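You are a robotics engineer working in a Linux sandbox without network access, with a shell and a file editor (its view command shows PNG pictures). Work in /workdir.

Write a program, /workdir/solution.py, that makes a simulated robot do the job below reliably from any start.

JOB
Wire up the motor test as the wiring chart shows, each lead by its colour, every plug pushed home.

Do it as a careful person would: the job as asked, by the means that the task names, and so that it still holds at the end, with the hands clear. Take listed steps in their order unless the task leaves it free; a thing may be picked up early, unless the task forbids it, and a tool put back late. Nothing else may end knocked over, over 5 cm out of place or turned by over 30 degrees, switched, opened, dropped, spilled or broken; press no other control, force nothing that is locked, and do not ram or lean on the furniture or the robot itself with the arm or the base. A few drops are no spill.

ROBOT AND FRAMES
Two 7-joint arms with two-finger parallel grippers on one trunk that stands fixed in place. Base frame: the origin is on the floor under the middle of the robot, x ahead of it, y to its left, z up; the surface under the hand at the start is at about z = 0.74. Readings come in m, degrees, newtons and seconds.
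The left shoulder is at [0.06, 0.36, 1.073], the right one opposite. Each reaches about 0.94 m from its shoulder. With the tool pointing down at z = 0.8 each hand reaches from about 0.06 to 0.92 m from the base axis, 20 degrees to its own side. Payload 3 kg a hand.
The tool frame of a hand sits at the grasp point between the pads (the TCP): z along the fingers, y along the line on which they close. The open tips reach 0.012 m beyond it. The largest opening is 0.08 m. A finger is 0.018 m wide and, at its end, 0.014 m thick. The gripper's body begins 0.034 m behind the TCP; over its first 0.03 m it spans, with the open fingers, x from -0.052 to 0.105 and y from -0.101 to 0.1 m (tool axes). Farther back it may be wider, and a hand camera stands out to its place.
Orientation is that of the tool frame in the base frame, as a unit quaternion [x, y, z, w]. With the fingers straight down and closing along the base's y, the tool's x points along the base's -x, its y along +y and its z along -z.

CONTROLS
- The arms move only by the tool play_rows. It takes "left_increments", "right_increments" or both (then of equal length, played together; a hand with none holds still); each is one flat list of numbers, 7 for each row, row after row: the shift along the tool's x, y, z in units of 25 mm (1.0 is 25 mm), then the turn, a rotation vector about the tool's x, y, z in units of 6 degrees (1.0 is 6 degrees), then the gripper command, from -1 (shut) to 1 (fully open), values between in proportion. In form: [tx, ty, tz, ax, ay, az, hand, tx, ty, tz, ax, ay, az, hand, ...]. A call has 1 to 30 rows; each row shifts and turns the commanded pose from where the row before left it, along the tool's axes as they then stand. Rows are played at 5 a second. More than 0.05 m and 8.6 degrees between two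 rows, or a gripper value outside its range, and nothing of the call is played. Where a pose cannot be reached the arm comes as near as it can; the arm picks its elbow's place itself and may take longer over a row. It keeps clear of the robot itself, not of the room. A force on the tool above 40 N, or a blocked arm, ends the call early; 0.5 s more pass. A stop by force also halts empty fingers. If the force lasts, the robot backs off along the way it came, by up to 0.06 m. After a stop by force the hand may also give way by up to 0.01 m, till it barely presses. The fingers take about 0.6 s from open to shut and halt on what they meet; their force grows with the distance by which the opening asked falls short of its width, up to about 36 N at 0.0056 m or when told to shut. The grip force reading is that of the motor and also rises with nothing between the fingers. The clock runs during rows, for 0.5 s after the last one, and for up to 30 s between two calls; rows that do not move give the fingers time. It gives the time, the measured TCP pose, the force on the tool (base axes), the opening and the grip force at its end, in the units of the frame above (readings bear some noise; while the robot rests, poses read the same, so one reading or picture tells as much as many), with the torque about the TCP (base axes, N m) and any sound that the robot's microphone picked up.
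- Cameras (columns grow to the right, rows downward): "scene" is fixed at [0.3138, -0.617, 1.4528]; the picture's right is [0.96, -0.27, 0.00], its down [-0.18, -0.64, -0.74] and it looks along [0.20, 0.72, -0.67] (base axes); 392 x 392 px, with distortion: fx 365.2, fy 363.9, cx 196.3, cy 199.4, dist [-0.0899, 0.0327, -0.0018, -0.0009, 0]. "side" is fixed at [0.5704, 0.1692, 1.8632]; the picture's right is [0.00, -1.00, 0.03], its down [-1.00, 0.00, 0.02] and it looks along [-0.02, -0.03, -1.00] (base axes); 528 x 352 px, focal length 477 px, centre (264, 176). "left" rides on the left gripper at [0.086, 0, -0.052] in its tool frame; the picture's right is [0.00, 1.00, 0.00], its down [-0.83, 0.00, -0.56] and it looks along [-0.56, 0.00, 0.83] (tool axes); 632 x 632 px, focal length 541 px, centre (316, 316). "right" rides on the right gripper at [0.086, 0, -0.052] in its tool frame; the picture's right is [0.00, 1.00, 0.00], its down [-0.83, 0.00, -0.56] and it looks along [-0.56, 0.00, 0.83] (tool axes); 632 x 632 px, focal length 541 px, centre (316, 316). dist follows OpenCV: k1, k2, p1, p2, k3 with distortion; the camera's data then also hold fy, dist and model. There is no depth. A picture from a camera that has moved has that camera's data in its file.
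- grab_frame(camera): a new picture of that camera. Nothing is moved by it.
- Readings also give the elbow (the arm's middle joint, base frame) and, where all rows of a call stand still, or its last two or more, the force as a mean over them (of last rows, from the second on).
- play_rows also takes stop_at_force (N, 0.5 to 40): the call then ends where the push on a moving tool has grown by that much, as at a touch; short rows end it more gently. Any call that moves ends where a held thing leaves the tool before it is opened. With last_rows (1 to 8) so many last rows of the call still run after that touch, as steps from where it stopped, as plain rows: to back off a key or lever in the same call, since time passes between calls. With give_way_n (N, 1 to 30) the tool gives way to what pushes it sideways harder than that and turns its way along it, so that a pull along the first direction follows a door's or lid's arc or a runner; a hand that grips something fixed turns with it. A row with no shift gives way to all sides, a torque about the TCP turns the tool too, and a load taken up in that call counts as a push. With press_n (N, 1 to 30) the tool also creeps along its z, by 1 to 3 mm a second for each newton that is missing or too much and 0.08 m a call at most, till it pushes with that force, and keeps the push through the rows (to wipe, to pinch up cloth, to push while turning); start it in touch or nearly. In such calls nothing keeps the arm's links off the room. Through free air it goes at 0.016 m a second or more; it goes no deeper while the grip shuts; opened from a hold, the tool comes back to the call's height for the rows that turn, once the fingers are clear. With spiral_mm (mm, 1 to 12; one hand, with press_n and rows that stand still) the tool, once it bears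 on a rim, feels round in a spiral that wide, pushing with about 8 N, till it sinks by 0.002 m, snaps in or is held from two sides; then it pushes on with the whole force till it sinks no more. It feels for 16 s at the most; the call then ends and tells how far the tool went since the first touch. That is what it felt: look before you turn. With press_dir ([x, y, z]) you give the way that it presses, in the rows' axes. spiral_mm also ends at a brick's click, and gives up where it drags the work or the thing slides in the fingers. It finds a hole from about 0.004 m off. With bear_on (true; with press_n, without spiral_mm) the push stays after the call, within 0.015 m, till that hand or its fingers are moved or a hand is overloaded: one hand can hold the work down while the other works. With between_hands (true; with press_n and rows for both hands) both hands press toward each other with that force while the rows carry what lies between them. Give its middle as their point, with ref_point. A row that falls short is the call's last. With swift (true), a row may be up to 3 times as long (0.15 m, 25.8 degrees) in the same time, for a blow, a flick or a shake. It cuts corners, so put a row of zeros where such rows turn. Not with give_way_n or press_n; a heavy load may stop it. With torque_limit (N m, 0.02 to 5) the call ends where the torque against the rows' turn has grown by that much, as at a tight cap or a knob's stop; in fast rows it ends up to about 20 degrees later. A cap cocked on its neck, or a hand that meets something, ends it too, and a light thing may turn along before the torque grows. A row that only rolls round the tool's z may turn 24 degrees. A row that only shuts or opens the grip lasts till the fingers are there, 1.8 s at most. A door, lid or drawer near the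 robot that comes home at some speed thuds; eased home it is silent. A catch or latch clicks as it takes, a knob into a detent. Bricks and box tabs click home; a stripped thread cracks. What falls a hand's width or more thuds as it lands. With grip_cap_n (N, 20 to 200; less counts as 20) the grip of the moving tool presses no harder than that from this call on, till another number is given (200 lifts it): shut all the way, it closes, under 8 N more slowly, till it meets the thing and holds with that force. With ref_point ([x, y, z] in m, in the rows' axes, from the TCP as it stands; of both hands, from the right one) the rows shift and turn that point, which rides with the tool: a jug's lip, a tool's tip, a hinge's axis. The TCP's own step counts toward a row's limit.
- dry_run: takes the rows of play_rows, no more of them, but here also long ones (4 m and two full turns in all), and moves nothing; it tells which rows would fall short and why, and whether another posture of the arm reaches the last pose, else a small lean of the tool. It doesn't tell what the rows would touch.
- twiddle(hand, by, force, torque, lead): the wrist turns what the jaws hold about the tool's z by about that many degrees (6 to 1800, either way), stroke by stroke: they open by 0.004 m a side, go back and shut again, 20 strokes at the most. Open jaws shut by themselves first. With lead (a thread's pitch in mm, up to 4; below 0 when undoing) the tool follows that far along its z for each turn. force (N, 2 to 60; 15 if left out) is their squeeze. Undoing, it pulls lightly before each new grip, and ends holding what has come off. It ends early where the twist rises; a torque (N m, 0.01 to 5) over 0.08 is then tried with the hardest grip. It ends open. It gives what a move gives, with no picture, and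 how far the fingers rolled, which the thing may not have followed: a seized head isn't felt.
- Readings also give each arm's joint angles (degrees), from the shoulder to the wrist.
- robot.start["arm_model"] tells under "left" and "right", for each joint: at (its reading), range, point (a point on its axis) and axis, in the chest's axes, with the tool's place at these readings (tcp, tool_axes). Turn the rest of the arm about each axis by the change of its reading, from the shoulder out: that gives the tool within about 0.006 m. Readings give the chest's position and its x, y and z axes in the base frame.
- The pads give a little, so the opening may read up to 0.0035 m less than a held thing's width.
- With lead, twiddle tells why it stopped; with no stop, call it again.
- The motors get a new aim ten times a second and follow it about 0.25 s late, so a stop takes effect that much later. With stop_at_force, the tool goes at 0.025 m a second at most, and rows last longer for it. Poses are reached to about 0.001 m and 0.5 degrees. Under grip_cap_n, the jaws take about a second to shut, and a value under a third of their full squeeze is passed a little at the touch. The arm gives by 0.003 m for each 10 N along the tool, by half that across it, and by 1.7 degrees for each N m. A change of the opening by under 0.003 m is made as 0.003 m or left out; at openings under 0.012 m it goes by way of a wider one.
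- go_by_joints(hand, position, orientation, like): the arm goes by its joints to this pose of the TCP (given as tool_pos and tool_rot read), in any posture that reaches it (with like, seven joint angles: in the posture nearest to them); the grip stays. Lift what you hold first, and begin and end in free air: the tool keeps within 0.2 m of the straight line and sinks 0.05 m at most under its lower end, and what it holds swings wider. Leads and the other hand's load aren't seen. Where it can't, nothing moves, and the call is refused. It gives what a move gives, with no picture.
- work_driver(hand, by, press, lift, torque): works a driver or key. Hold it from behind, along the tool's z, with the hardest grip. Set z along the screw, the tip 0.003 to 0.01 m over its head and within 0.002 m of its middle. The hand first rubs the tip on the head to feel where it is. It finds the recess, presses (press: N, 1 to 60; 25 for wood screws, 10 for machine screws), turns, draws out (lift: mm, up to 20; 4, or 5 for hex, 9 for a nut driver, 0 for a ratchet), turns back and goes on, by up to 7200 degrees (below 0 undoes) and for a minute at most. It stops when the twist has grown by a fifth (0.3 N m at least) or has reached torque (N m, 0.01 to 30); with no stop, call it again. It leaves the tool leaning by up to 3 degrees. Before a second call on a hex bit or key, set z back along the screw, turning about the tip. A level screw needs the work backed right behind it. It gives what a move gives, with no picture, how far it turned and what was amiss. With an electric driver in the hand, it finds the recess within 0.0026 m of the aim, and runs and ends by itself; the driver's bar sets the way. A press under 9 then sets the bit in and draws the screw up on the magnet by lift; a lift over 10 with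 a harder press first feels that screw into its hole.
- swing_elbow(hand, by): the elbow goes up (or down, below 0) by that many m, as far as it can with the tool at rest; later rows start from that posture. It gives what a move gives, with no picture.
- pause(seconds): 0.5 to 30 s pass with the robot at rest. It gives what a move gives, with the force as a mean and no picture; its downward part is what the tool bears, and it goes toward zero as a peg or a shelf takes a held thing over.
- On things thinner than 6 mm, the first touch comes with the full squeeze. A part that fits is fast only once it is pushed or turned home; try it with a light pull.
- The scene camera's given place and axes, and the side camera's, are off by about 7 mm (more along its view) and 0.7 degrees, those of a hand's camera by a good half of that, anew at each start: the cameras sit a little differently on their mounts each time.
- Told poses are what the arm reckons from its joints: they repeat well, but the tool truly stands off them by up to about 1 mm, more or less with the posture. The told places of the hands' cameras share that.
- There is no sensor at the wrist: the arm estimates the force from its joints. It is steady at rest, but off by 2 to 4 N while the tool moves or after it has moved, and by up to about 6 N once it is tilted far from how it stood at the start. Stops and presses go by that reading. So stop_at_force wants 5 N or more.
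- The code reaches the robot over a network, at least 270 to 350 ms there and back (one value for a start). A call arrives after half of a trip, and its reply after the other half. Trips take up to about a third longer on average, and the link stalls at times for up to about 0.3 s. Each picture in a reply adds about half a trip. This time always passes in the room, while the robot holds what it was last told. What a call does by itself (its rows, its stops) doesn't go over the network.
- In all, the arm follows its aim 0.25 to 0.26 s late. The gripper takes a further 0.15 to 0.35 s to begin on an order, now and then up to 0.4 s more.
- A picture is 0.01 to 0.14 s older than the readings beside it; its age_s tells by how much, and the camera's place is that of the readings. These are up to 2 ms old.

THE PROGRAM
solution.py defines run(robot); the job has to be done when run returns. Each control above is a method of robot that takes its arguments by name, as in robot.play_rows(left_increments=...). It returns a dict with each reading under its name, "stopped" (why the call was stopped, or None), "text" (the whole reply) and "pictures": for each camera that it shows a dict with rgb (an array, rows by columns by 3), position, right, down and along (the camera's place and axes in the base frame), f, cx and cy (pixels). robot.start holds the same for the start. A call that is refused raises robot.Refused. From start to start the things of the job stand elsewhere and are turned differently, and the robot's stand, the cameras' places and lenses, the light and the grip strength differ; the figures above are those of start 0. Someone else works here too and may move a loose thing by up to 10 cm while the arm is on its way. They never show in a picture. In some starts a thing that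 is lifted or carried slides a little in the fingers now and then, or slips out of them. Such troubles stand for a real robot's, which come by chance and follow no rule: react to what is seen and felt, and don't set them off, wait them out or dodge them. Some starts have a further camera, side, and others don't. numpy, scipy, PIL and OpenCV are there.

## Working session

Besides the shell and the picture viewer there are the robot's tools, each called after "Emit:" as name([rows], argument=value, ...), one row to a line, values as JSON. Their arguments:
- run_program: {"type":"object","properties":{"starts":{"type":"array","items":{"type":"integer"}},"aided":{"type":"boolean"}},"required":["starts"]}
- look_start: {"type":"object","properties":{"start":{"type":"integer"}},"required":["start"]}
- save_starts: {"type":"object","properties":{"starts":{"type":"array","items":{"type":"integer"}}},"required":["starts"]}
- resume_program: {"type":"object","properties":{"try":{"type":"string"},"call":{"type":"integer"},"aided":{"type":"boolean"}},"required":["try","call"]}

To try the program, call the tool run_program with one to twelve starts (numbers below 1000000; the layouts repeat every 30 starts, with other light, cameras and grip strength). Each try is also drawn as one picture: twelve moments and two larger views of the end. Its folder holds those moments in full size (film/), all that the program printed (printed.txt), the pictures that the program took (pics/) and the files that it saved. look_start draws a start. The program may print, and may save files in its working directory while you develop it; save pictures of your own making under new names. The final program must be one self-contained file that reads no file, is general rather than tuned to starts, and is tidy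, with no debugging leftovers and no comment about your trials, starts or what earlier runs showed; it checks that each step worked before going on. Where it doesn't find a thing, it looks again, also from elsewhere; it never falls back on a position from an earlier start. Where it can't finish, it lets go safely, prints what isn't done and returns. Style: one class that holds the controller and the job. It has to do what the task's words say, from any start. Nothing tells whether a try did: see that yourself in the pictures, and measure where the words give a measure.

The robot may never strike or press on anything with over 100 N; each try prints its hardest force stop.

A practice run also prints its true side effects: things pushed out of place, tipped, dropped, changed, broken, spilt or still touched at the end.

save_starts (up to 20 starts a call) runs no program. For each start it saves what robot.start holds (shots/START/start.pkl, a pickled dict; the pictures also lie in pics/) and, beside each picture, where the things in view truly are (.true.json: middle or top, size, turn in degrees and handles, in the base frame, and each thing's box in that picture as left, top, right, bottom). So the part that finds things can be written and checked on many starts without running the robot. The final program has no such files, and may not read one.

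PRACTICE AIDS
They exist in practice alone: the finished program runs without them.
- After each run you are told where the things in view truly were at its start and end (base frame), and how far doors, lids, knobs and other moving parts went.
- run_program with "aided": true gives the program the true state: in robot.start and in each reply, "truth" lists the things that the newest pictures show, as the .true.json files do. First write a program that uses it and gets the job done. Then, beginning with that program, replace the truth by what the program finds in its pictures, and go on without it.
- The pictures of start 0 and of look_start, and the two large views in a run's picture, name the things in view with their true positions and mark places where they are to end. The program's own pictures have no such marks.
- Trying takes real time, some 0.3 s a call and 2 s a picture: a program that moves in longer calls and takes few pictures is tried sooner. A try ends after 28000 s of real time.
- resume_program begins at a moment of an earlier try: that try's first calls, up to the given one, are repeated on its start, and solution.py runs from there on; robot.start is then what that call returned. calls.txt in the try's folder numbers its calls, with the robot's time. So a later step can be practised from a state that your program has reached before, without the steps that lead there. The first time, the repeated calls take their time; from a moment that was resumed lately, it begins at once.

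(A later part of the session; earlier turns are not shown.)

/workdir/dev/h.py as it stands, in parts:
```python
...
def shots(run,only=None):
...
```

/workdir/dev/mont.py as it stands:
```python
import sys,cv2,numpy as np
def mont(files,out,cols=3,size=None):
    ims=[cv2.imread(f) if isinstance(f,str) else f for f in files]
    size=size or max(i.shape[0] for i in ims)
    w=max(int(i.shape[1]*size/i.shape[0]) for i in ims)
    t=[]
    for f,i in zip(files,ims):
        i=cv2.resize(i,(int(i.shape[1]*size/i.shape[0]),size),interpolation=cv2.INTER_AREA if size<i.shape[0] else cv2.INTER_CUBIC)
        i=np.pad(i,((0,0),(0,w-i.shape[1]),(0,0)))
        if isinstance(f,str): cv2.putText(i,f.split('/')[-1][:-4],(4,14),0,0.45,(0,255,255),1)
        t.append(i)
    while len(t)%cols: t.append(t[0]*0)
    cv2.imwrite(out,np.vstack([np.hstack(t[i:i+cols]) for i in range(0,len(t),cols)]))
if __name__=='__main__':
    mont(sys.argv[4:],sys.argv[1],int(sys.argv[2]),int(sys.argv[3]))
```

Emit:
run_program(starts=[1,2,3,6], aided=true)

```text
start 1: the program ran to its end; ended at 1233 s after 471 calls; force stops 0; side effects: none; picture: runs/017_start1/film.png
truly, at the start (base frame, m): red lead middle [0.563, 0.351, 0.742]; red plug middle [0.439, 0.302, 0.746], turned -60.0 degrees; red plug middle [0.459, 0.267, 0.746], turned -60.0 degrees; yellow lead middle [0.733, -0.451, 0.742]; yellow plug middle [0.631, -0.363, 0.746], turned -122.0 degrees; yellow plug middle [0.61, -0.396, 0.746], turned -122.0 degrees; blue lead middle [0.734, 0.477, 0.742]; blue plug middle [0.6, 0.472, 0.746], turned -79.0 degrees; blue plug middle [0.608, 0.433, 0.746], turned -79.0 degrees; black lead middle [0.595, -0.187, 0.742]; black plug middle [0.463, -0.161,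 0.746], turned -92.0 degrees; black plug middle [0.462, -0.201, 0.746], turned -92.0 degrees; green lead middle [0.695, 0.21, 0.742]; green plug middle [0.585, 0.286, 0.746], turned -116.0 degrees; green plug middle [0.567, 0.25, 0.746], turned -116.0 degrees; purple lead middle [0.544, -0.293, 0.742]
truly, at the end (base frame, m): red lead middle [0.558, 0.36, 0.742]; red plug middle [0.438, 0.303, 0.746], turned -62.0 degrees; red plug middle [0.456, 0.273, 0.746], turned -54.0 degrees; yellow lead middle [0.733, -0.451, 0.742]; yellow plug middle [0.631, -0.363, 0.746], turned -122.0 degrees; yellow plug middle [0.61, -0.396, 0.746], turned -122.0 degrees; blue lead middle [0.433, 0.304, 0.766]; blue plug middle [0.486, 0.257, 0.746], turned 36.0 degrees; blue plug middle [0.455, 0.475, 0.746], turned -87.0 degrees; black lead middle [0.431, -0.063, 0.757]; black plug middle [0.323, 0.091, 0.746], turned -82.0 degrees; black plug middle [0.4, -0.186, 0.746], turned -149.0 degrees; green lead middle [0.455, -0.071, 0.78]; green plug middle [0.522, 0.002, 0.783], turned 119.0 degrees; green plug middle [0.528, -0.135, 0.801], turned 170.0 degrees; purple lead middle [0.472, 0.252, 0.757]
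solution.py:635: RuntimeWarning: invalid value encountered in arccos
  lean = np.degrees(np.arccos(RADIUS / (eye @ toward)))
not plugged: ['supply NEG', 'stand A', 'supply POS', 'switch IN', 'switch OUT', 'ammeter POS', 'ammeter NEG', 'stand B', 'stand C', 'voltmeter NEG'] set()

start 2: the program ran to its end; ended at 1280 s after 483 calls; force stops 0; side effects: vr screen1 tipped; mt blue lead a on the floor; picture: runs/017_start2/film.png
truly, at the start (base frame, m): red lead middle [0.844, 0.317, 0.743]; red plug middle [0.725, 0.366, 0.746], turned -116.0 degrees; red plug middle [0.708, 0.33, 0.746], turned -115.0 degrees; yellow lead middle [0.661, -0.34, 0.743]; yellow plug middle [0.531, -0.376, 0.746], turned -64.0 degrees; yellow plug middle [0.549, -0.412, 0.746], turned -67.0 degrees; blue lead middle [0.614, 0.292, 0.742]; blue plug middle [0.485, 0.327, 0.746], turned -97.0 degrees; blue plug middle [0.48, 0.287, 0.746], turned -97.0 degrees; black lead middle [0.587, -0.191, 0.742]; black plug middle [0.484, -0.105, 0.746], turned -121.0 degrees; black plug middle [0.463, -0.14, 0.746], turned -121.0 degrees; green lead middle [0.755, 0.297, 0.743]; green plug middle [0.62, 0.295, 0.746], turned -82.0 degrees; green plug middle [0.628, 0.256, 0.746], turned -78.0 degrees; purple lead middle [0.721, -0.309, 0.745]
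truly, at the end (base frame, m): red lead middle [0.468, 0.282, 0.748]; red plug middle [0.42, 0.319, 0.746], turned -139.0 degrees; red plug middle [0.386, 0.194, 0.746], turned -159.0 degrees; yellow lead middle [0.628, -0.282, 0.743]; yellow plug middle [0.523, -0.362, 0.747], turned 123.0 degrees; yellow plug middle [0.549, -0.386, 0.746], turned 146.0 degrees; blue lead middle [0.219, -0.051, 0.035]; blue plug middle [0.252, -0.232, 0.006], turned -79.0 degrees; blue plug middle [0.114, 0.151, 0.052], turned 53.0 degrees; black lead middle [0.539, 0.392, 0.748]; black plug middle [0.412, 0.445, 0.748], turned 123.0 degrees; black plug middle [0.706, 0.426, 0.746], turned -43.0 degrees; green lead middle [0.582, 0.439, 0.749]; green plug middle [0.667, 0.307, 0.746], turned -30.0 degrees; green plug middle [0.63, 0.509, 0.746], turned 176.0 degrees; purple lead middle [0.593, -0.306, 0.746]
not plugged: ['supply NEG', 'stand A', 'supply POS', 'switch IN', 'switch OUT', 'ammeter POS', 'ammeter NEG', 'stand B', 'stand D', 'voltmeter POS', 'stand C', 'voltmeter NEG'] set()

start 3: the program crashed; ended at 1285 s after 513 calls; force stops 1, the hardest at 40 N; side effects: vr link tipped; mt yellow lead a is still touched; picture: runs/017_start3/film.png
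truly, at the start (base frame, m): red lead middle [0.737, 0.339, 0.743]; red plug middle [0.604, 0.328, 0.746], turned -81.0 degrees; red plug middle [0.612, 0.289, 0.746], turned -77.0 degrees; yellow lead middle [0.63, -0.406, 0.742]; yellow plug middle [0.496, -0.414, 0.746], turned -78.0 degrees; yellow plug middle [0.504, -0.453, 0.746], turned -78.0 degrees; blue lead middle [0.654, 0.375, 0.743]; blue plug middle [0.519, 0.394, 0.746], turned -90.0 degrees; blue plug middle [0.524, 0.354, 0.746], turned -88.0 degrees; black lead middle [0.579, -0.244, 0.742]; black plug middle [0.447, -0.278, 0.746], turned -51.0 degrees; black plug middle [0.472, -0.309, 0.746], turned -51.0 degrees; green lead middle [0.614, 0.198, 0.742]; green plug middle [0.491, 0.234, 0.746], turned -109.0 degrees; green plug middle [0.477, 0.195, 0.746], turned -109.0 degrees; purple lead middle [0.739, -0.331, 0.742]
truly, at the end (base frame, m): red lead middle [0.408, 0.183, 0.744]; red plug middle [0.539, 0.318, 0.746], turned 115.0 degrees; red plug middle [0.38, 0.0, 0.746], turned -26.0 degrees; yellow lead middle [0.509, -0.099, 0.87]; yellow plug middle [0.551, -0.102, 1.028], turned -178.0 degrees; yellow plug middle [0.402, -0.182, 0.746], turned -156.0 degrees; blue lead middle [0.633, 0.302, 0.742]; blue plug middle [0.517, 0.369, 0.746], turned -116.0 degrees; blue plug middle [0.514, 0.355, 0.746], turned -127.0 degrees; black lead middle [0.68, -0.306, 0.756]; black plug middle [0.695, -0.221, 0.746], turned -97.0 degrees; black plug middle [0.551, -0.405, 0.746], turned -8.0 degrees; green lead middle [0.502, 0.165, 0.774]; green plug middle [0.522, 0.236, 0.746], turned -148.0 degrees; green plug middle [0.394, 0.162, 0.746], turned -7.0 degrees; purple lead middle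 [0.472, 0.02, 0.791]
solution.py:635: RuntimeWarning: invalid value encountered in arccos
  lean = np.degrees(np.arccos(RADIUS / (eye @ toward)))
Traceback (most recent call last):
  File "solution.py", line 1336, in run
    try: Wiring(Tape(robot, None)).work()
         ~~~~~~~~~~~~~~~~~~~~~~~~~~~~~~^^
  File "solution.py", line 1279, in work
    self.wire(colour)
    ~~~~~~~~~^^^^^^^^
  File "solution.py", line 1240, in wire
    self.turn_plug(hand, where)
    ~~~~~~~~~~~~~~^^^^^^^^^^^^^
  File "solution.py", line 1067, in turn_plug
    plug = self.sight_held(self.look(hand), self.held_plug(hand), (3, 1, 1.5, 4, 1))
  File "solution.py", line 1038, in sight_held
    fit = self.fit_plug([view], guess, frame, (*leeway[:3], 5, leeway[4]) if slant else leeway)
  File "solution.py", line 697, in fit_plug
    x = least_squares(residuals, x, x_scale=leeway, max_nfev=15, xtol=1e-3, ftol=1e-3).x
        ~~~~~~~~~~~~~^^^^^^^^^^^^^^^^^^^^^^^^^^^^^^^^^^^^^^^^^^^^^^^^^^^^^^^^^^^^^^^^^
ValueError: Residuals are not finite in the initial point.

start 6: the program ran to its end; ended at 1273 s after 535 calls; force stops 0; side effects: none; picture: runs/017_start6/film.png
truly, at the start (base frame, m): red lead middle [0.696, 0.452, 0.742]; red plug middle [0.568, 0.493, 0.746], turned -99.0 degrees; red plug middle [0.562, 0.453, 0.746], turned -99.0 degrees; yellow lead middle [0.584, -0.304, 0.742]; yellow plug middle [0.454, -0.273, 0.746], turned -95.0 degrees; yellow plug middle [0.45, -0.313, 0.746], turned -95.0 degrees; blue lead middle [0.557, 0.562, 0.742]; blue plug middle [0.424, 0.582, 0.746], turned -90.0 degrees; blue plug middle [0.424, 0.542, 0.746], turned -90.0 degrees; black lead middle [0.672, -0.212, 0.742]; black plug middle [0.583, -0.112, 0.746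], turned -130.0 degrees; black plug middle [0.557, -0.143, 0.746], turned -130.0 degrees; green lead middle [0.477, 0.378, 0.742]; green plug middle [0.344, 0.348, 0.746], turned -59.0 degrees; green plug middle [0.365, 0.313, 0.746], turned -59.0 degrees; purple lead middle [0.532, -0.109, 0.745]
truly, at the end (base frame, m): red lead middle [0.391, 0.314, 0.754]; red plug middle [0.426, 0.425, 0.746], turned 49.0 degrees; red plug middle [0.344, 0.154, 0.746], turned -30.0 degrees; yellow lead middle [0.419, -0.346, 0.746]; yellow plug middle [0.453, -0.54, 0.756], turned -12.0 degrees; yellow plug middle [0.462, -0.177, 0.746], turned 61.0 degrees; blue lead middle [0.594, 0.454, 0.746]; blue plug middle [0.657, 0.381, 0.746], turned -23.0 degrees; blue plug middle [0.677, 0.447, 0.746], turned -33.0 degrees; black lead middle [0.556, 0.259, 0.82]; black plug middle [0.638, 0.308, 0.821], turned 45.0 degrees; black plug middle [0.544, 0.294, 0.783], turned 110.0 degrees; green lead middle [0.397, 0.032, 0.794]; green plug middle [0.468, -0.049, 0.801], turned 64.0 degrees; green plug middle [0.487, 0.103, 0.783], turned 119.0 degrees; purple lead middle [0.433, -0.075, 0.787]
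not plugged: ['supply POS', 'switch IN', 'switch OUT', 'ammeter POS', 'ammeter NEG', 'stand B', 'stand C', 'voltmeter NEG'] set()
```

```bash
cd /workdir; for s in 1 2 3 6; do echo "--- $s"; grep 'SETBACK\|STOP' runs/017_start$s/log.txt | cut -c1-130 | sed -E 's/^ *[0-9]+ +[0-9]+ //' | sed -E 's/(red|green|blue|black|yellow|purple)/X/; s/row [0-9]+/row N/' | sort | uniq -c | sort -rn; done; grep -v '   move\|box \|dots\|chart\|{.bla\|fingers\|unwind' runs/017_start1/log.txt | head -70 | cut -c1-200
```

```text
--- 1
      6 SETBACK an arm did not get where it was sent
      3 STOP stopped in row N (right hand): the arm was blocked (arm near the robot's body); the commanded pose is now the measur
      2 SETBACK the socket voltmeter NEG was not where it had been
      1 STOP stopped in row N (left hand): the force on the tool changed by as much as was asked; the commanded pose now lies on 
      1 SETBACK the pin of the X plug was missed
      1 SETBACK the hand met something on its way to the X plug
--- 2
     11 SETBACK an arm did not get where it was sent
      3 SETBACK the socket voltmeter NEG was not where it had been
      1 STOP stopped in row N (left hand): the force on the tool changed by as much as was asked; the commanded pose now lies on
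      1 SETBACK the hand met something on its way to the X plug
--- 3
      8 SETBACK an arm did not get where it was sent
      5 SETBACK the hand met something on its way to the X plug
      3 STOP stopped in row N (left hand): the force on the tool changed by as much as was asked; the commanded pose now lies on
      3 SETBACK the boxes were not found
      1 STOP stopped in row N (right hand): the force on the tool changed by as much as was asked; the commanded pose now lies on
      1 STOP stopped in row N (left hand): the force on the tool passed its limit at 40 N (the readings are from after the stop)
--- 6
      6 SETBACK an arm did not get where it was sent
      3 SETBACK the socket voltmeter NEG was not where it had been
      2 SETBACK the socket stand B was not where it had been
      1 STOP stopped in row N (left hand): the force on the tool changed by as much as was asked; the commanded pose now lies on
      1 SETBACK the hand met something on its way to the X plug
      1 SETBACK the boxes were not found
  9   10 calibrate left [-0.92 -0.6   4.7  -0.04] 0.41 [1. 1. 1.] [152. 122.  82.]
  9   10 calibrate right [ 6.33 -1.03  3.91  0.47] 0.4 [1.   1.01 0.99] [139. 110.  76.]
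 11   22 ===== green ['stand D', 'voltmeter POS']
 13   34 grasp green left [0.5892 0.2844 0.755 ] [-26.   0.   0.] cost 1.7 score 0.88 [0.5892 0.2844 0.7458] 154 TRUE [([0.585, 0.286, 0.746], -206.0, 90), ([0.567, 0.25, 0.746], -206.0, 90)]
 16   41 spot [0.36  0.18  0.746] cost 0.0 room 0.147 apart 0.115 anchor 0.242
 20   54 held 1 score 0.83 sides 0.57 face 1.00 front [13.5  1.6 10.2] slant 89.0 TRUE [[4.4, -0.2, 8.8, -97.0, 124]]
 25   64 held 1 score 1.00 sides 1.00 face 1.00 front [-1.3  0.8 23.1] slant -0.2 TRUE [[1.3, -0.6, 11.6, -97.0, 124]]
 29   70 insert stand D left yaw -165.0
 32   78 held 1 score 0.96 sides 0.89 face 1.00 front [-0.6  1.4 21.3] slant 0.3 TRUE [[1.8, -0.3, 11.2, 28.0, 14]]
 32   78 ring [-1.1 -1.1  0. ] 0.09
 34   82 held 1 score 0.97 sides 0.93 face 1.00 front [-2.   1.6 21.8] slant 0.2 TRUE [[2.1, 0.2, 10.0, 28.0, 1]]
 34   82 ring [0. 0. 0.] 0.33
 36   85 peck (0, 0) start [-0.  -0.5  3.7] end [ 0.1 -0.6 -1.9] depth 1.9 F [-1.5  2.4 11.5]
 37   87 peck (0, 0) start [-0.  -0.5  3.7] end [ 0.1 -0.5 -2. ] depth 2.0 F [-1.2  2.9 18.2]
 41   91 peck (0, 0) start [ 0.1 -0.5  2.8] end [-0.8 -0.3 -3.8] depth 5.8 F [0.1 0.3 5.1]
 42   93 peck (0, 0) start [ 0.1 -0.5  2.8] end [-0.8 -0.5 -7. ] depth 9.0 F [0.  0.  5.1]
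 43   95 press 26 True [ 0.5188 -0.0011  0.7568] F [-6.   4.5 25.4] w 0.0112
 44   97 home stand D True [-2.   0.1 16.2]
 47  106 ===== green ['voltmeter POS']
 53  116 grasp green right [0.2748 0.2041 0.755 ] [120.   0.   0.] cost 9.4 score 0.96 [0.2748 0.2041 0.7458] 120 TRUE [([0.522, 0.002, 0.783], 28.0, 0), ([0.274, 0.207, 0.746], -239.0, 90)]
 56  122 spot [ 0.36  -0.18   0.746] cost 0.0 room 0.149 apart 0.085 anchor 0.241
 59  131 ===== green ['voltmeter POS']
 65  144 grasp green right [ 0.362 -0.193  0.755] [-3.  0.  0.] cost 0.9 score 0.95 [ 0.362  -0.193   0.7458] 177 TRUE [([0.522, 0.002, 0.783], 28.0, 0), ([0.358, -0.193, 0.746], -183.0, 90)]
 70  154 held 1 score 0.86 sides 0.64 face 1.00 front [13.8  0.1  9. ] slant 90.2 TRUE [[4.7, 0.2, 8.7, 17.0, 125]]
 75  164 held 1 score 1.00 sides 1.00 face 1.00 front [-0.8 -0.5 23. ] slant 0.3 TRUE [[0.9, -0.2, 10.8, 17.0, 125]]
 79  170 insert voltmeter POS right yaw 180.0
 82  178 held 1 score 0.78 sides 0.63 face 0.88 front [-0.6  0.4 21.9] slant -0.1 TRUE [[2.2, -0.4, 9.4, 79.0, 14]]
 82  178 ring [-1.7 -1.6  0. ] 0.16
 84  181 held 1 score 0.87 sides 0.67 face 1.00 front [-1.9  0.  22.5] slant -0.1 TRUE [[1.6, 0.0, 9.9, 80.0, 1]]
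 84  181 ring [0.1 1.4 0. ] 0.38
 87  186 peck (0, 0) start [ 0.1 -0.7  3.5] end [-0.3  0.4 -2.7] depth 2.7 F [-2.4 -2.   9.1]
 88  187 peck (0, 0) start [ 0.1 -0.7  3.5] end [-0.2  0.4 -2.7] depth 2.7 F [-4.6 -2.9 16.1]
 91  191 peck (0, 0) start [0.3 0.2 2.8] end [ 0.5  0.2 -0.9] depth 3.6 F [-3.4 -0.6 11.8]
 94  194 peck (1.3, 0) start [-0.  -0.3  3.8] end [ 0.7  0.1 -3.8] depth 6.5 F [0.7 1.  5.9]
 95  196 peck (1.3, 0) start [-0.  -0.3  3.8] end [ 0.6  0.4 -7.7] depth 10.4 F [0.  0.2 4.5]
 96  198 press 26 True [ 0.5254 -0.1348  0.7739] F [-4.  -3.7 24.7] w 0.0112
 97  200 home voltmeter POS True [-2.3 -0.5 17.1]
 99  204 ===== purple ['stand C', 'voltmeter NEG']
101  210 grasp purple right [ 0.417  -0.2606  0.7551] [-5.  0.  0.] cost 1.4 score 0.86 [ 0.417  -0.2606  0.7459] 175 TRUE []
104  217 spot [ 0.52  -0.32   0.746] cost 0.0 room 0.161 apart 0.088 anchor 0.241
107  227 held 1 score 0.93 sides 0.82 face 1.00 front [13.3  0.4  7.1] slant 94.2 TRUE []
112  236 held 1 score 1.00 sides 1.00 face 1.00 front [-3.1  0.7 23. ] slant -0.0 TRUE []
116  242 insert voltmeter NEG right yaw 180.0
119  251 held 1 score 0.81 sides 0.54 face 1.00 front [-0.4  0.6 21.6] slant -0.0 TRUE []
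119  251 ring [-9.6 11.3  0. ] 0.05
119  251 SETBACK the socket voltmeter NEG was not where it had been
119  251 spot [ 0.34  -0.16   0.746] cost 0.0 room 0.166 apart 0.110 anchor 0.241
138  291 ===== purple ['stand C', 'voltmeter NEG']
140  312 grasp purple right [ 0.5419 -0.3489  0.7552] [121.   0.   0.] cost 1.0 score 0.99 [ 0.5419 -0.3489  0.746 ] -59 TRUE []
143  318 spot [0.34  0.08  0.746] cost 0.0 room 0.162 apart 0.144 anchor 0.241
147  333 held 1 score 0.82 sides 0.71 face 0.89 front [13.   0.3  8.8] slant 91.8 TRUE []
152  342 held 1 score 1.00 sides 1.00 face 1.00 front [-1.7 -0.4 22.6] slant 0.3 TRUE []
156  348 insert voltmeter NEG right yaw 180.0
159  357 held 1 score 0.83 sides 0.57 face 1.00 front [-0.1  0.5 22.4] slant -0.1 TRUE []
159  357 ring [  7.5 -14.    0. ] 0.04
159  357 SETBACK the socket voltmeter NEG was not where it had been
159  357 spot [ 0.36  -0.18   0.746] cost 0.1 room 0.152 apart 0.060 anchor 0.261
174  386 ===== purple ['stand C', 'voltmeter NEG']
176  401 grasp purple left [0.3714 0.1168 0.7551] [-6.  0.  0.] cost 2.4 score 0.68 [0.3714 0.1168 0.7459] 174 TRUE []
179  408 spot [0.46  0.42  0.746] cost 0.0 room 0.208 apart 0.091 anchor 0.241
183  420 held 1 score 0.83 sides 0.57 face 1.00 front [13.7  1.6  8.9] slant 90.8 TRUE []
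187  431 SETBACK the pin of the purple plug was missed
187  431 spot [0.36  0.2   0.746] cost 0.0 room 0.149 apart 0.078 anchor 0.242
201  457 ===== black ['supply NEG', 'stand A']
203  473 grasp black right [ 0.4675 -0.1607  0.755 ] [-2.  0.  0.] cost 2.9 score 0.71 [ 0.4675 -0.1607  0.7458] 178 TRUE [([0.463, -0.161, 0.746], -182.0, 90), ([0.462, -0.201, 0.746], -182.0, 90)]
206  482 spot [0.36  0.12  0.746] cost 0.0 room 0.144 apart 0.064 anchor 0.242
210  495 held 45 score 0.40 sides 0.12 face 0.58 front [13.5  0.   9.5] slant 90.2 TRUE [[4.5, -0.3, 8.7, -269.0, 124]]
215  506 held 45 score 0.39 sides 0.45 face 0.72 front [ 8.8  1.9 24.3] slant 30.6 TRUE [[1.2, 1.2, 11.6, -269.0, 124]]
219  514 insert stand A right yaw 200.0
221  518 SETBACK an arm did not get where it was sent
```

```bash
cd /workdir && for s in 1 2 3 6; do echo "--- $s"; grep -B3 'SETBACK an arm' runs/017_start$s/log.txt | grep -v '^--\|fingers' | awk '/SETBACK/{next} {print}' | grep -v 'err \[ *-\?[01]\.[0-9]\? \+-\?[01]\.[0-9]\? \+-\?[01]\.[0-9]\? *\]' | grep 'move\|STOP\|insert' | sed -E 's/ F \[.*w / w /' | cut -c1-170; done
```

```text
--- 1
219  514 insert stand A right yaw 200.0
221  518    move right [0.525  0.163  0.9586] [200.   0.  14.] err [ -0.4 -20.   38. ] w 0.0112 q [ 22  86  32  25  56 124  76]
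263  627    move left [0.5917 0.186  0.8168] [-155.    0.  -38.] err [ 1.6 -1.   6.8] w 0.0112 q [ -11   41   26  101    4   68 -144]
313  786 insert stand A right yaw 200.0
315  792    move right [0.5254 0.1627 0.9586] [200.   0.  14.] err [ -3.4 -22.6  34.9] w 0.0112 q [ 22  86  32  24  57 125  77]
356  902 insert stand B left yaw -105.0
357  905    move left [ 0.5637 -0.0712  0.9586] [-105.    0.   14.] err [-45.1  19.   27.4] w 0.0112 q [ 23  76  15  25  42 139  57]
397 1024 insert stand B left yaw -105.0
398 1028    move left [ 0.5633 -0.0714  0.9586] [-105.    0.   14.] err [-31.3  45.4  28.2] w 0.0112 q [ 20  74  17  28  37 139  54]
432 1124 insert stand B left yaw -105.0
433 1128    move left [ 0.5635 -0.0712  0.9586] [-105.    0.   14.] err [-28.8  75.8  25.3] w 0.0112 q [ 18  76  25  24  24 143  50]
--- 2
 42  107 insert stand D left yaw -160.0
 44  112    move left [ 0.5198 -0.012   0.9586] [-160.    0.   14.] err [12.9 64.7 22.5] w 0.0112 q [  2  75  57  43  -8 140  30]
 77  197 insert stand D left yaw -160.0
 79  203    move left [ 0.5197 -0.0122  0.9586] [-160.    0.   14.] err [-6.3 13.1 27.4] w 0.0112 q [  4  79  64  42  -6 137  35]
212  568    move right [0.5494 0.2562 1.0243] [ 90.   0. -74.] err [ -0.5 -46.4  12.8] w 0.026 q [ 164  -72 -100  109    5    1  -80]
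234  632    move right [0.55   0.0621 1.0772] [ 90.   0. -75.] err [-0.2 -0.6  2.2] w 0.026 q [136 -65 -90 127  21   9 -93]
236  634    move right [0.5498 0.2545 1.024 ] [ 90.   0. -78.] err [ -0.3 -38.2   8. ] w 0.026 q [ 164  -79 -100  108  -14    0  -69]
260  698    move right [0.5489 0.2558 1.025 ] [ 90.   0. -74.] err [  0.1 -45.8  13.4] w 0.026 q [ 164  -71 -100  109    5    1  -80]
292  776 insert stand B left yaw -105.0
293  780    move left [ 0.6281 -0.0576  0.9586] [-105.    0.   14.] err [-51.7  43.   30.5] w 0.0112 q [ 18  80   3  24  65 137  65]
293  780    move right [ 0.42 -0.46  1.1 ] [ 90.  -0. -74.] err [ 2.3 -1.1  0.3] w 0.0262 q [ 53 -76 -81 137   1  79 -91]
326  864 insert stand B left yaw -105.0
327  868    move left [ 0.6282 -0.0577  0.9586] [-105.    0.   14.] err [-52.4  41.4  30.2] w 0.0112 q [ 14  80  17  28  58 135  68]
359  959 insert stand B left yaw -105.0
360  962    move left [ 0.6279 -0.058   0.9586] [-105.    0.   14.] err [-51.2  42.2  30.9] w 0.011 q [ 13  80  27  25  43 133  68]
393 1045 insert supply POS left yaw -180.16393979857367
395 1051    move left [0.6675 0.1375 0.9586] [-180.    0.   14.] err [-90.7  14.9  35.2] w 0.011 q [ -4  85  56  27  13 152  61]
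395 1051    move right [ 0.42 -0.46  1.1 ] [ 90.   0. -74.] err [17.2 81.4 -9.5] w 0.0262 q [ 56 -69 -79 146   8  66 -95]
428 1134 insert supply POS left yaw -180.17207019496075
430 1139    move left [0.6678 0.1373 0.9586] [-180.    0.   14.] err [-102.    25.6   41.5] w 0.0112 q [-19  72  68  58 -15 136  12]
430 1139    move right [ 0.42 -0.46  1.1 ] [ 90.  -0. -77.] err [19.5 80.2 -9.5] w 0.0262 q [ 57 -72 -81 145   9  66 -96]
462 1221 insert supply POS left yaw -180.16185258232267
464 1230    move left [0.668  0.1374 0.9586] [-180.    0.   14.] err [-101.3   25.3   41.1] w 0.0112 q [-18  74  68  56 -14 137  14]
464 1230    move right [ 0.42 -0.46  1.1 ] [ 90.  -0. -74.] err [21.7 81.1 -9.7] w 0.0262 q [ 57 -69 -79 145   9  66 -96]
--- 3
 27   68 insert stand D left yaw -165.0
 29   74    move left [ 0.4549 -0.0797  0.9586] [-165.    0.   14.] err [12.8 58.5 14.7] w 0.011 q [ 13  65  52  54 -16 133   9]
 79  203 insert stand D left yaw -165.0
 81  210    move left [ 0.4547 -0.08    0.9586] [-165.    0.   14.] err [12.9 56.  17.1] w 0.011 q [ 26  57  23  54   3 132  -1]
114  297 insert stand D left yaw -160.0
116  303    move left [ 0.4591 -0.0867  0.9586] [-160.    0.   14.] err [ 9.2 50.  20.1] w 0.011 q [ 27  57  24  53  -1 131   3]
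254  620 insert stand A right yaw 200.0
256  625    move right [0.524  0.1038 0.9586] [200.   0.  14.] err [  4.  -13.7  39.7] w 0.011 q [ 18  85  36  26  48 131  75]
289  706 insert stand A right yaw 200.0
291  710    move right [0.5255 0.1005 0.9586] [200.   0.  14.] err [ -4.7 -16.   38.2] w 0.011 q [ 21  83  21  24  60 136  73]
398  978 insert supply POS left yaw -180.0
400  984    move left [0.6    0.071  0.9586] [-180.    0.   14.] err [-46.7  -8.8  34.7] w 0.011 q [ 16  79   3  24  58 153  52]
425 1049    move right [ 0.3468 -0.0374  1.22  ] [48.  0.  0.] err [  78.8  356.5 -341. ] w 0.0106 q [ 52  55  16  63 -14  63 -37]
457 1136 insert ammeter POS right yaw 182.29420640869435
459 1142    move right [ 0.6096 -0.1931  0.9586] [182.   0.  14.] err [-47.8 -54.2  28.1] w 0.011 q [-13  52  40  69 -17 133 -23]
459 1142    move left [0.42 0.46 1.1 ] [-90.   0. -75.] err [ 18.7 -84.   -7.8] w 0.0262 q [ 59 -84 -81 146  -6  66 -83]
--- 6
360  847    move right [0.5503 0.2797 1.0242] [ 90.   0. -74.] err [  1.  -68.2  19.8] w 0.0263 q [ 164  -72 -101  108   -2    2  -74]
381  902    move right [0.55   0.0919 1.0772] [ 90.   0. -75.] err [ 2.3 -1.4  2.7] w 0.0263 q [141 -68 -92 125   5   6 -80]
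383  904    move right [0.5511 0.2835 1.0242] [ 90.   0. -85.] err [ -0.6 -63.3  12.9] w 0.0263 q [164 -85 -96 107  -7  -1 -80]
408  969    move right [0.55   0.2861 1.0231] [ 90.   0. -76.] err [ -0.5 -76.4  22.5] w 0.0263 q [164 -70 -99 108  16   2 -90]
441 1048 insert ammeter POS right yaw 180.0
443 1054    move right [ 0.5752 -0.0309  0.9586] [180.   0.  14.] err [-21.2 -49.6  32.9] w 0.0112 q [  9  81  28  24  34 152  58]
478 1136 insert ammeter POS right yaw 180.0
480 1144    move right [ 0.5751 -0.0307  0.9586] [180.   0.  14.] err [-23.8 -62.   24.7] w 0.0112 q [ -7  71  60  52 -11 135  11]
512 1220 insert ammeter POS right yaw 180.0
514 1225    move right [ 0.5759 -0.0312  0.9586] [180.   0.  14.] err [-21.2 -49.1  33.1] w 0.0111 q [ 10  81  23  24  40 153  58]
```

```bash
cd /workdir && awk '$1>=116 && $1<=141' runs/017_start1/log.txt | grep -v 'box ' | cut -c1-170; cat > dev/pk.py <<'E'
from h import *
# usage: pk.py out cols size run:n,n run:n
out,cols,size=sys.argv[1],int(sys.argv[2]),int(sys.argv[3]); ims=[]
for a in sys.argv[4:]:
    run,ns=a.split(':'); 
    for s in shots(run,[int(x) for x in ns.split(',')]):
        im=cv2.resize(s.rgb.astype('u1')[...,::-1].copy(),(size,size),interpolation=cv2.INTER_AREA)
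        cv2.putText(im,'%s %d %s'%(run,s.n,s.hand[0]),(5,16),0,0.5,(0,255,255),1); ims.append(im)
while len(ims)%cols: ims.append(ims[0]*0)
cv2.imwrite(out,np.vstack([np.hstack(ims[i:i+cols]) for i in range(0,len(ims),cols)]))
E
python3 dev/pk.py v/a.png 3 500 017_start1:32,82,119,159,210,215
```

```text
116  242    move left [ 0.5256 -0.078   1.0467] [-90.   0. -71.] err [-0.6 -0.6  0.3] F [ 1.8  0.8 -0.3] w 0.0263 q [139 -66 -94 130   2   4 -77]
116  242 insert voltmeter NEG right yaw 180.0
118  251    move right [ 0.4551 -0.0794  0.9586] [180.   0.  14.] err [ 0.3  0.2 -0.6] F [ 0.8 -1.3  1.2] w 0.0112 q [-56  53  97 140 -75  65 -93]
118  251    move left [0.42 0.46 1.1 ] [-90.  -0. -71.] err [-0.8  0.6 -2.9] F [0.5 0.9 0.1] w 0.0263 q [ 53 -78 -80 138  -4  79 -88]
119  251 held 1 score 0.81 sides 0.54 face 1.00 front [-0.4  0.6 21.6] slant -0.0 TRUE []
119  251 ring [-9.6 11.3  0. ] 0.05
119  251 SETBACK the socket voltmeter NEG was not where it had been
119  251 spot [ 0.34  -0.16   0.746] cost 0.0 room 0.166 apart 0.110 anchor 0.241
121  260    move right [ 0.34   -0.16    0.8126] [-42.   0. -30.] err [  4.7   1.9 106.9] F [0.1 1.2 3.7] w 0.0112 q [-122   19  163  165  -54   41  119]
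121  260    move left [0.42 0.46 1.1 ] [-90.  -0. -71.] err [ 0.2  0.1 -0.3] F [0.9 1.1 0.3] w 0.0263 q [ 53 -78 -79 137  -4  79 -88]
122  261    move right [ 0.34   -0.16    0.7746] [-42.   0. -30.] err [  5.7   1.4 142.1] F [1.3 1.7 3.5] w 0.0112 q [-122   18  163  164  -54   40  119]
123  263    fingers right 0.03 0.0302 0.0
124  266    move right [ 0.42 -0.46  1.1 ] [-33.  -1. -27.] err [ 0.4 -0.1  0.1] F [0.8 2.3 1.4] w 0.0302 q [-135   69  134  157  -67   75   66]
125  269    unwind left [ -1   8 -10  93  -3 100 -11] None
126  274    unwind right [ -4   6   4  95   0 100   1] None
127  276    move left [0.5746 0.47   1.1541] [ 0.  0. 22.] err [0.5 0.2 0. ] F [ 1.   0.4 -1.3] w 0.0442 q [ -1   9 -10  93  -2 100 -11]
127  276    move right [ 0.5746 -0.36    1.1541] [ 0.  0. 22.] err [-0.4  0.5  0.2] F [ 1.4 -1.6 -0.7] w 0.0442 q [ -4   6   4  96   0 100   0]
130  279    move left [0.6346 0.24   1.1541] [ 0.  0. 22.] err [-0.4 -0.5 -0.4] F [ 2.6  0.8 -1.6] w 0.0442 q [ 11  21  -1  75   4 105  10]
130  279    move right [ 0.6346 -0.1     1.1541] [ 0.  0. 22.] err [ 0.4 -0.2 -0.7] F [0.  1.6 0.3] w 0.0442 q [ 16  32   9  59   4 110  25]
133  283    move left [0.3542 0.2    1.1171] [0. 0. 3.] err [-1.2  0.8 -0.8] F [0.9 1.  1. ] w 0.0442 q [ 18 -40   8 148   7  74  22]
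133  283    move right [ 0.3542 -0.14    1.1171] [0. 0. 3.] err [-0.1  0.6 -0.4] F [0.7 0.6 0.8] w 0.0442 q [ 20 -33  14 143  10  73  29]
136  291    move left [0.4996 0.17   1.103 ] [ 0.  0. 12.] err [ 0.5 -1.  -1. ] F [0.7 0.8 0.3] w 0.0442 q [ 15  -6   6 119   5  78  20]
136  291    move right [ 0.4996 -0.17    1.103 ] [ 0.  0. 12.] err [-0.7  1.9  1.5] F [1.6 0.2 0.5] w 0.0442 q [ 14  -7   8 119   6  78  20]
138  291 ===== purple ['stand C', 'voltmeter NEG']
139  312    move left [0.42 0.46 1.1 ] [-0.  0. 12.] err [ 0.3 -0.2  0.8] F [ 0.8 -0.1 -1.4] w 0.0442 q [  0 -25 -12 137  -8  79  -9]
139  312    move right [ 0.5425 -0.3489  0.8552] [122.   0.   0.] err [ 2.  -0.7 -0.7] F [-0.6  1.6  2.3] w 0.0203 q [  10   12   -8  140    4   27 -123]
140  312 grasp purple right [ 0.5419 -0.3489  0.7552] [121.   0.   0.] cost 1.0 score 0.99 [ 0.5419 -0.3489  0.746 ] -59 TRUE []
141  314    move right [ 0.5419 -0.3489  0.7952] [121.   0.   0.] err [-0.4 -0.9  0.2] F [ 0.6 -0.3  1.6] w 0.0203 q [   9   21   -6  140    6   19 -124]
```

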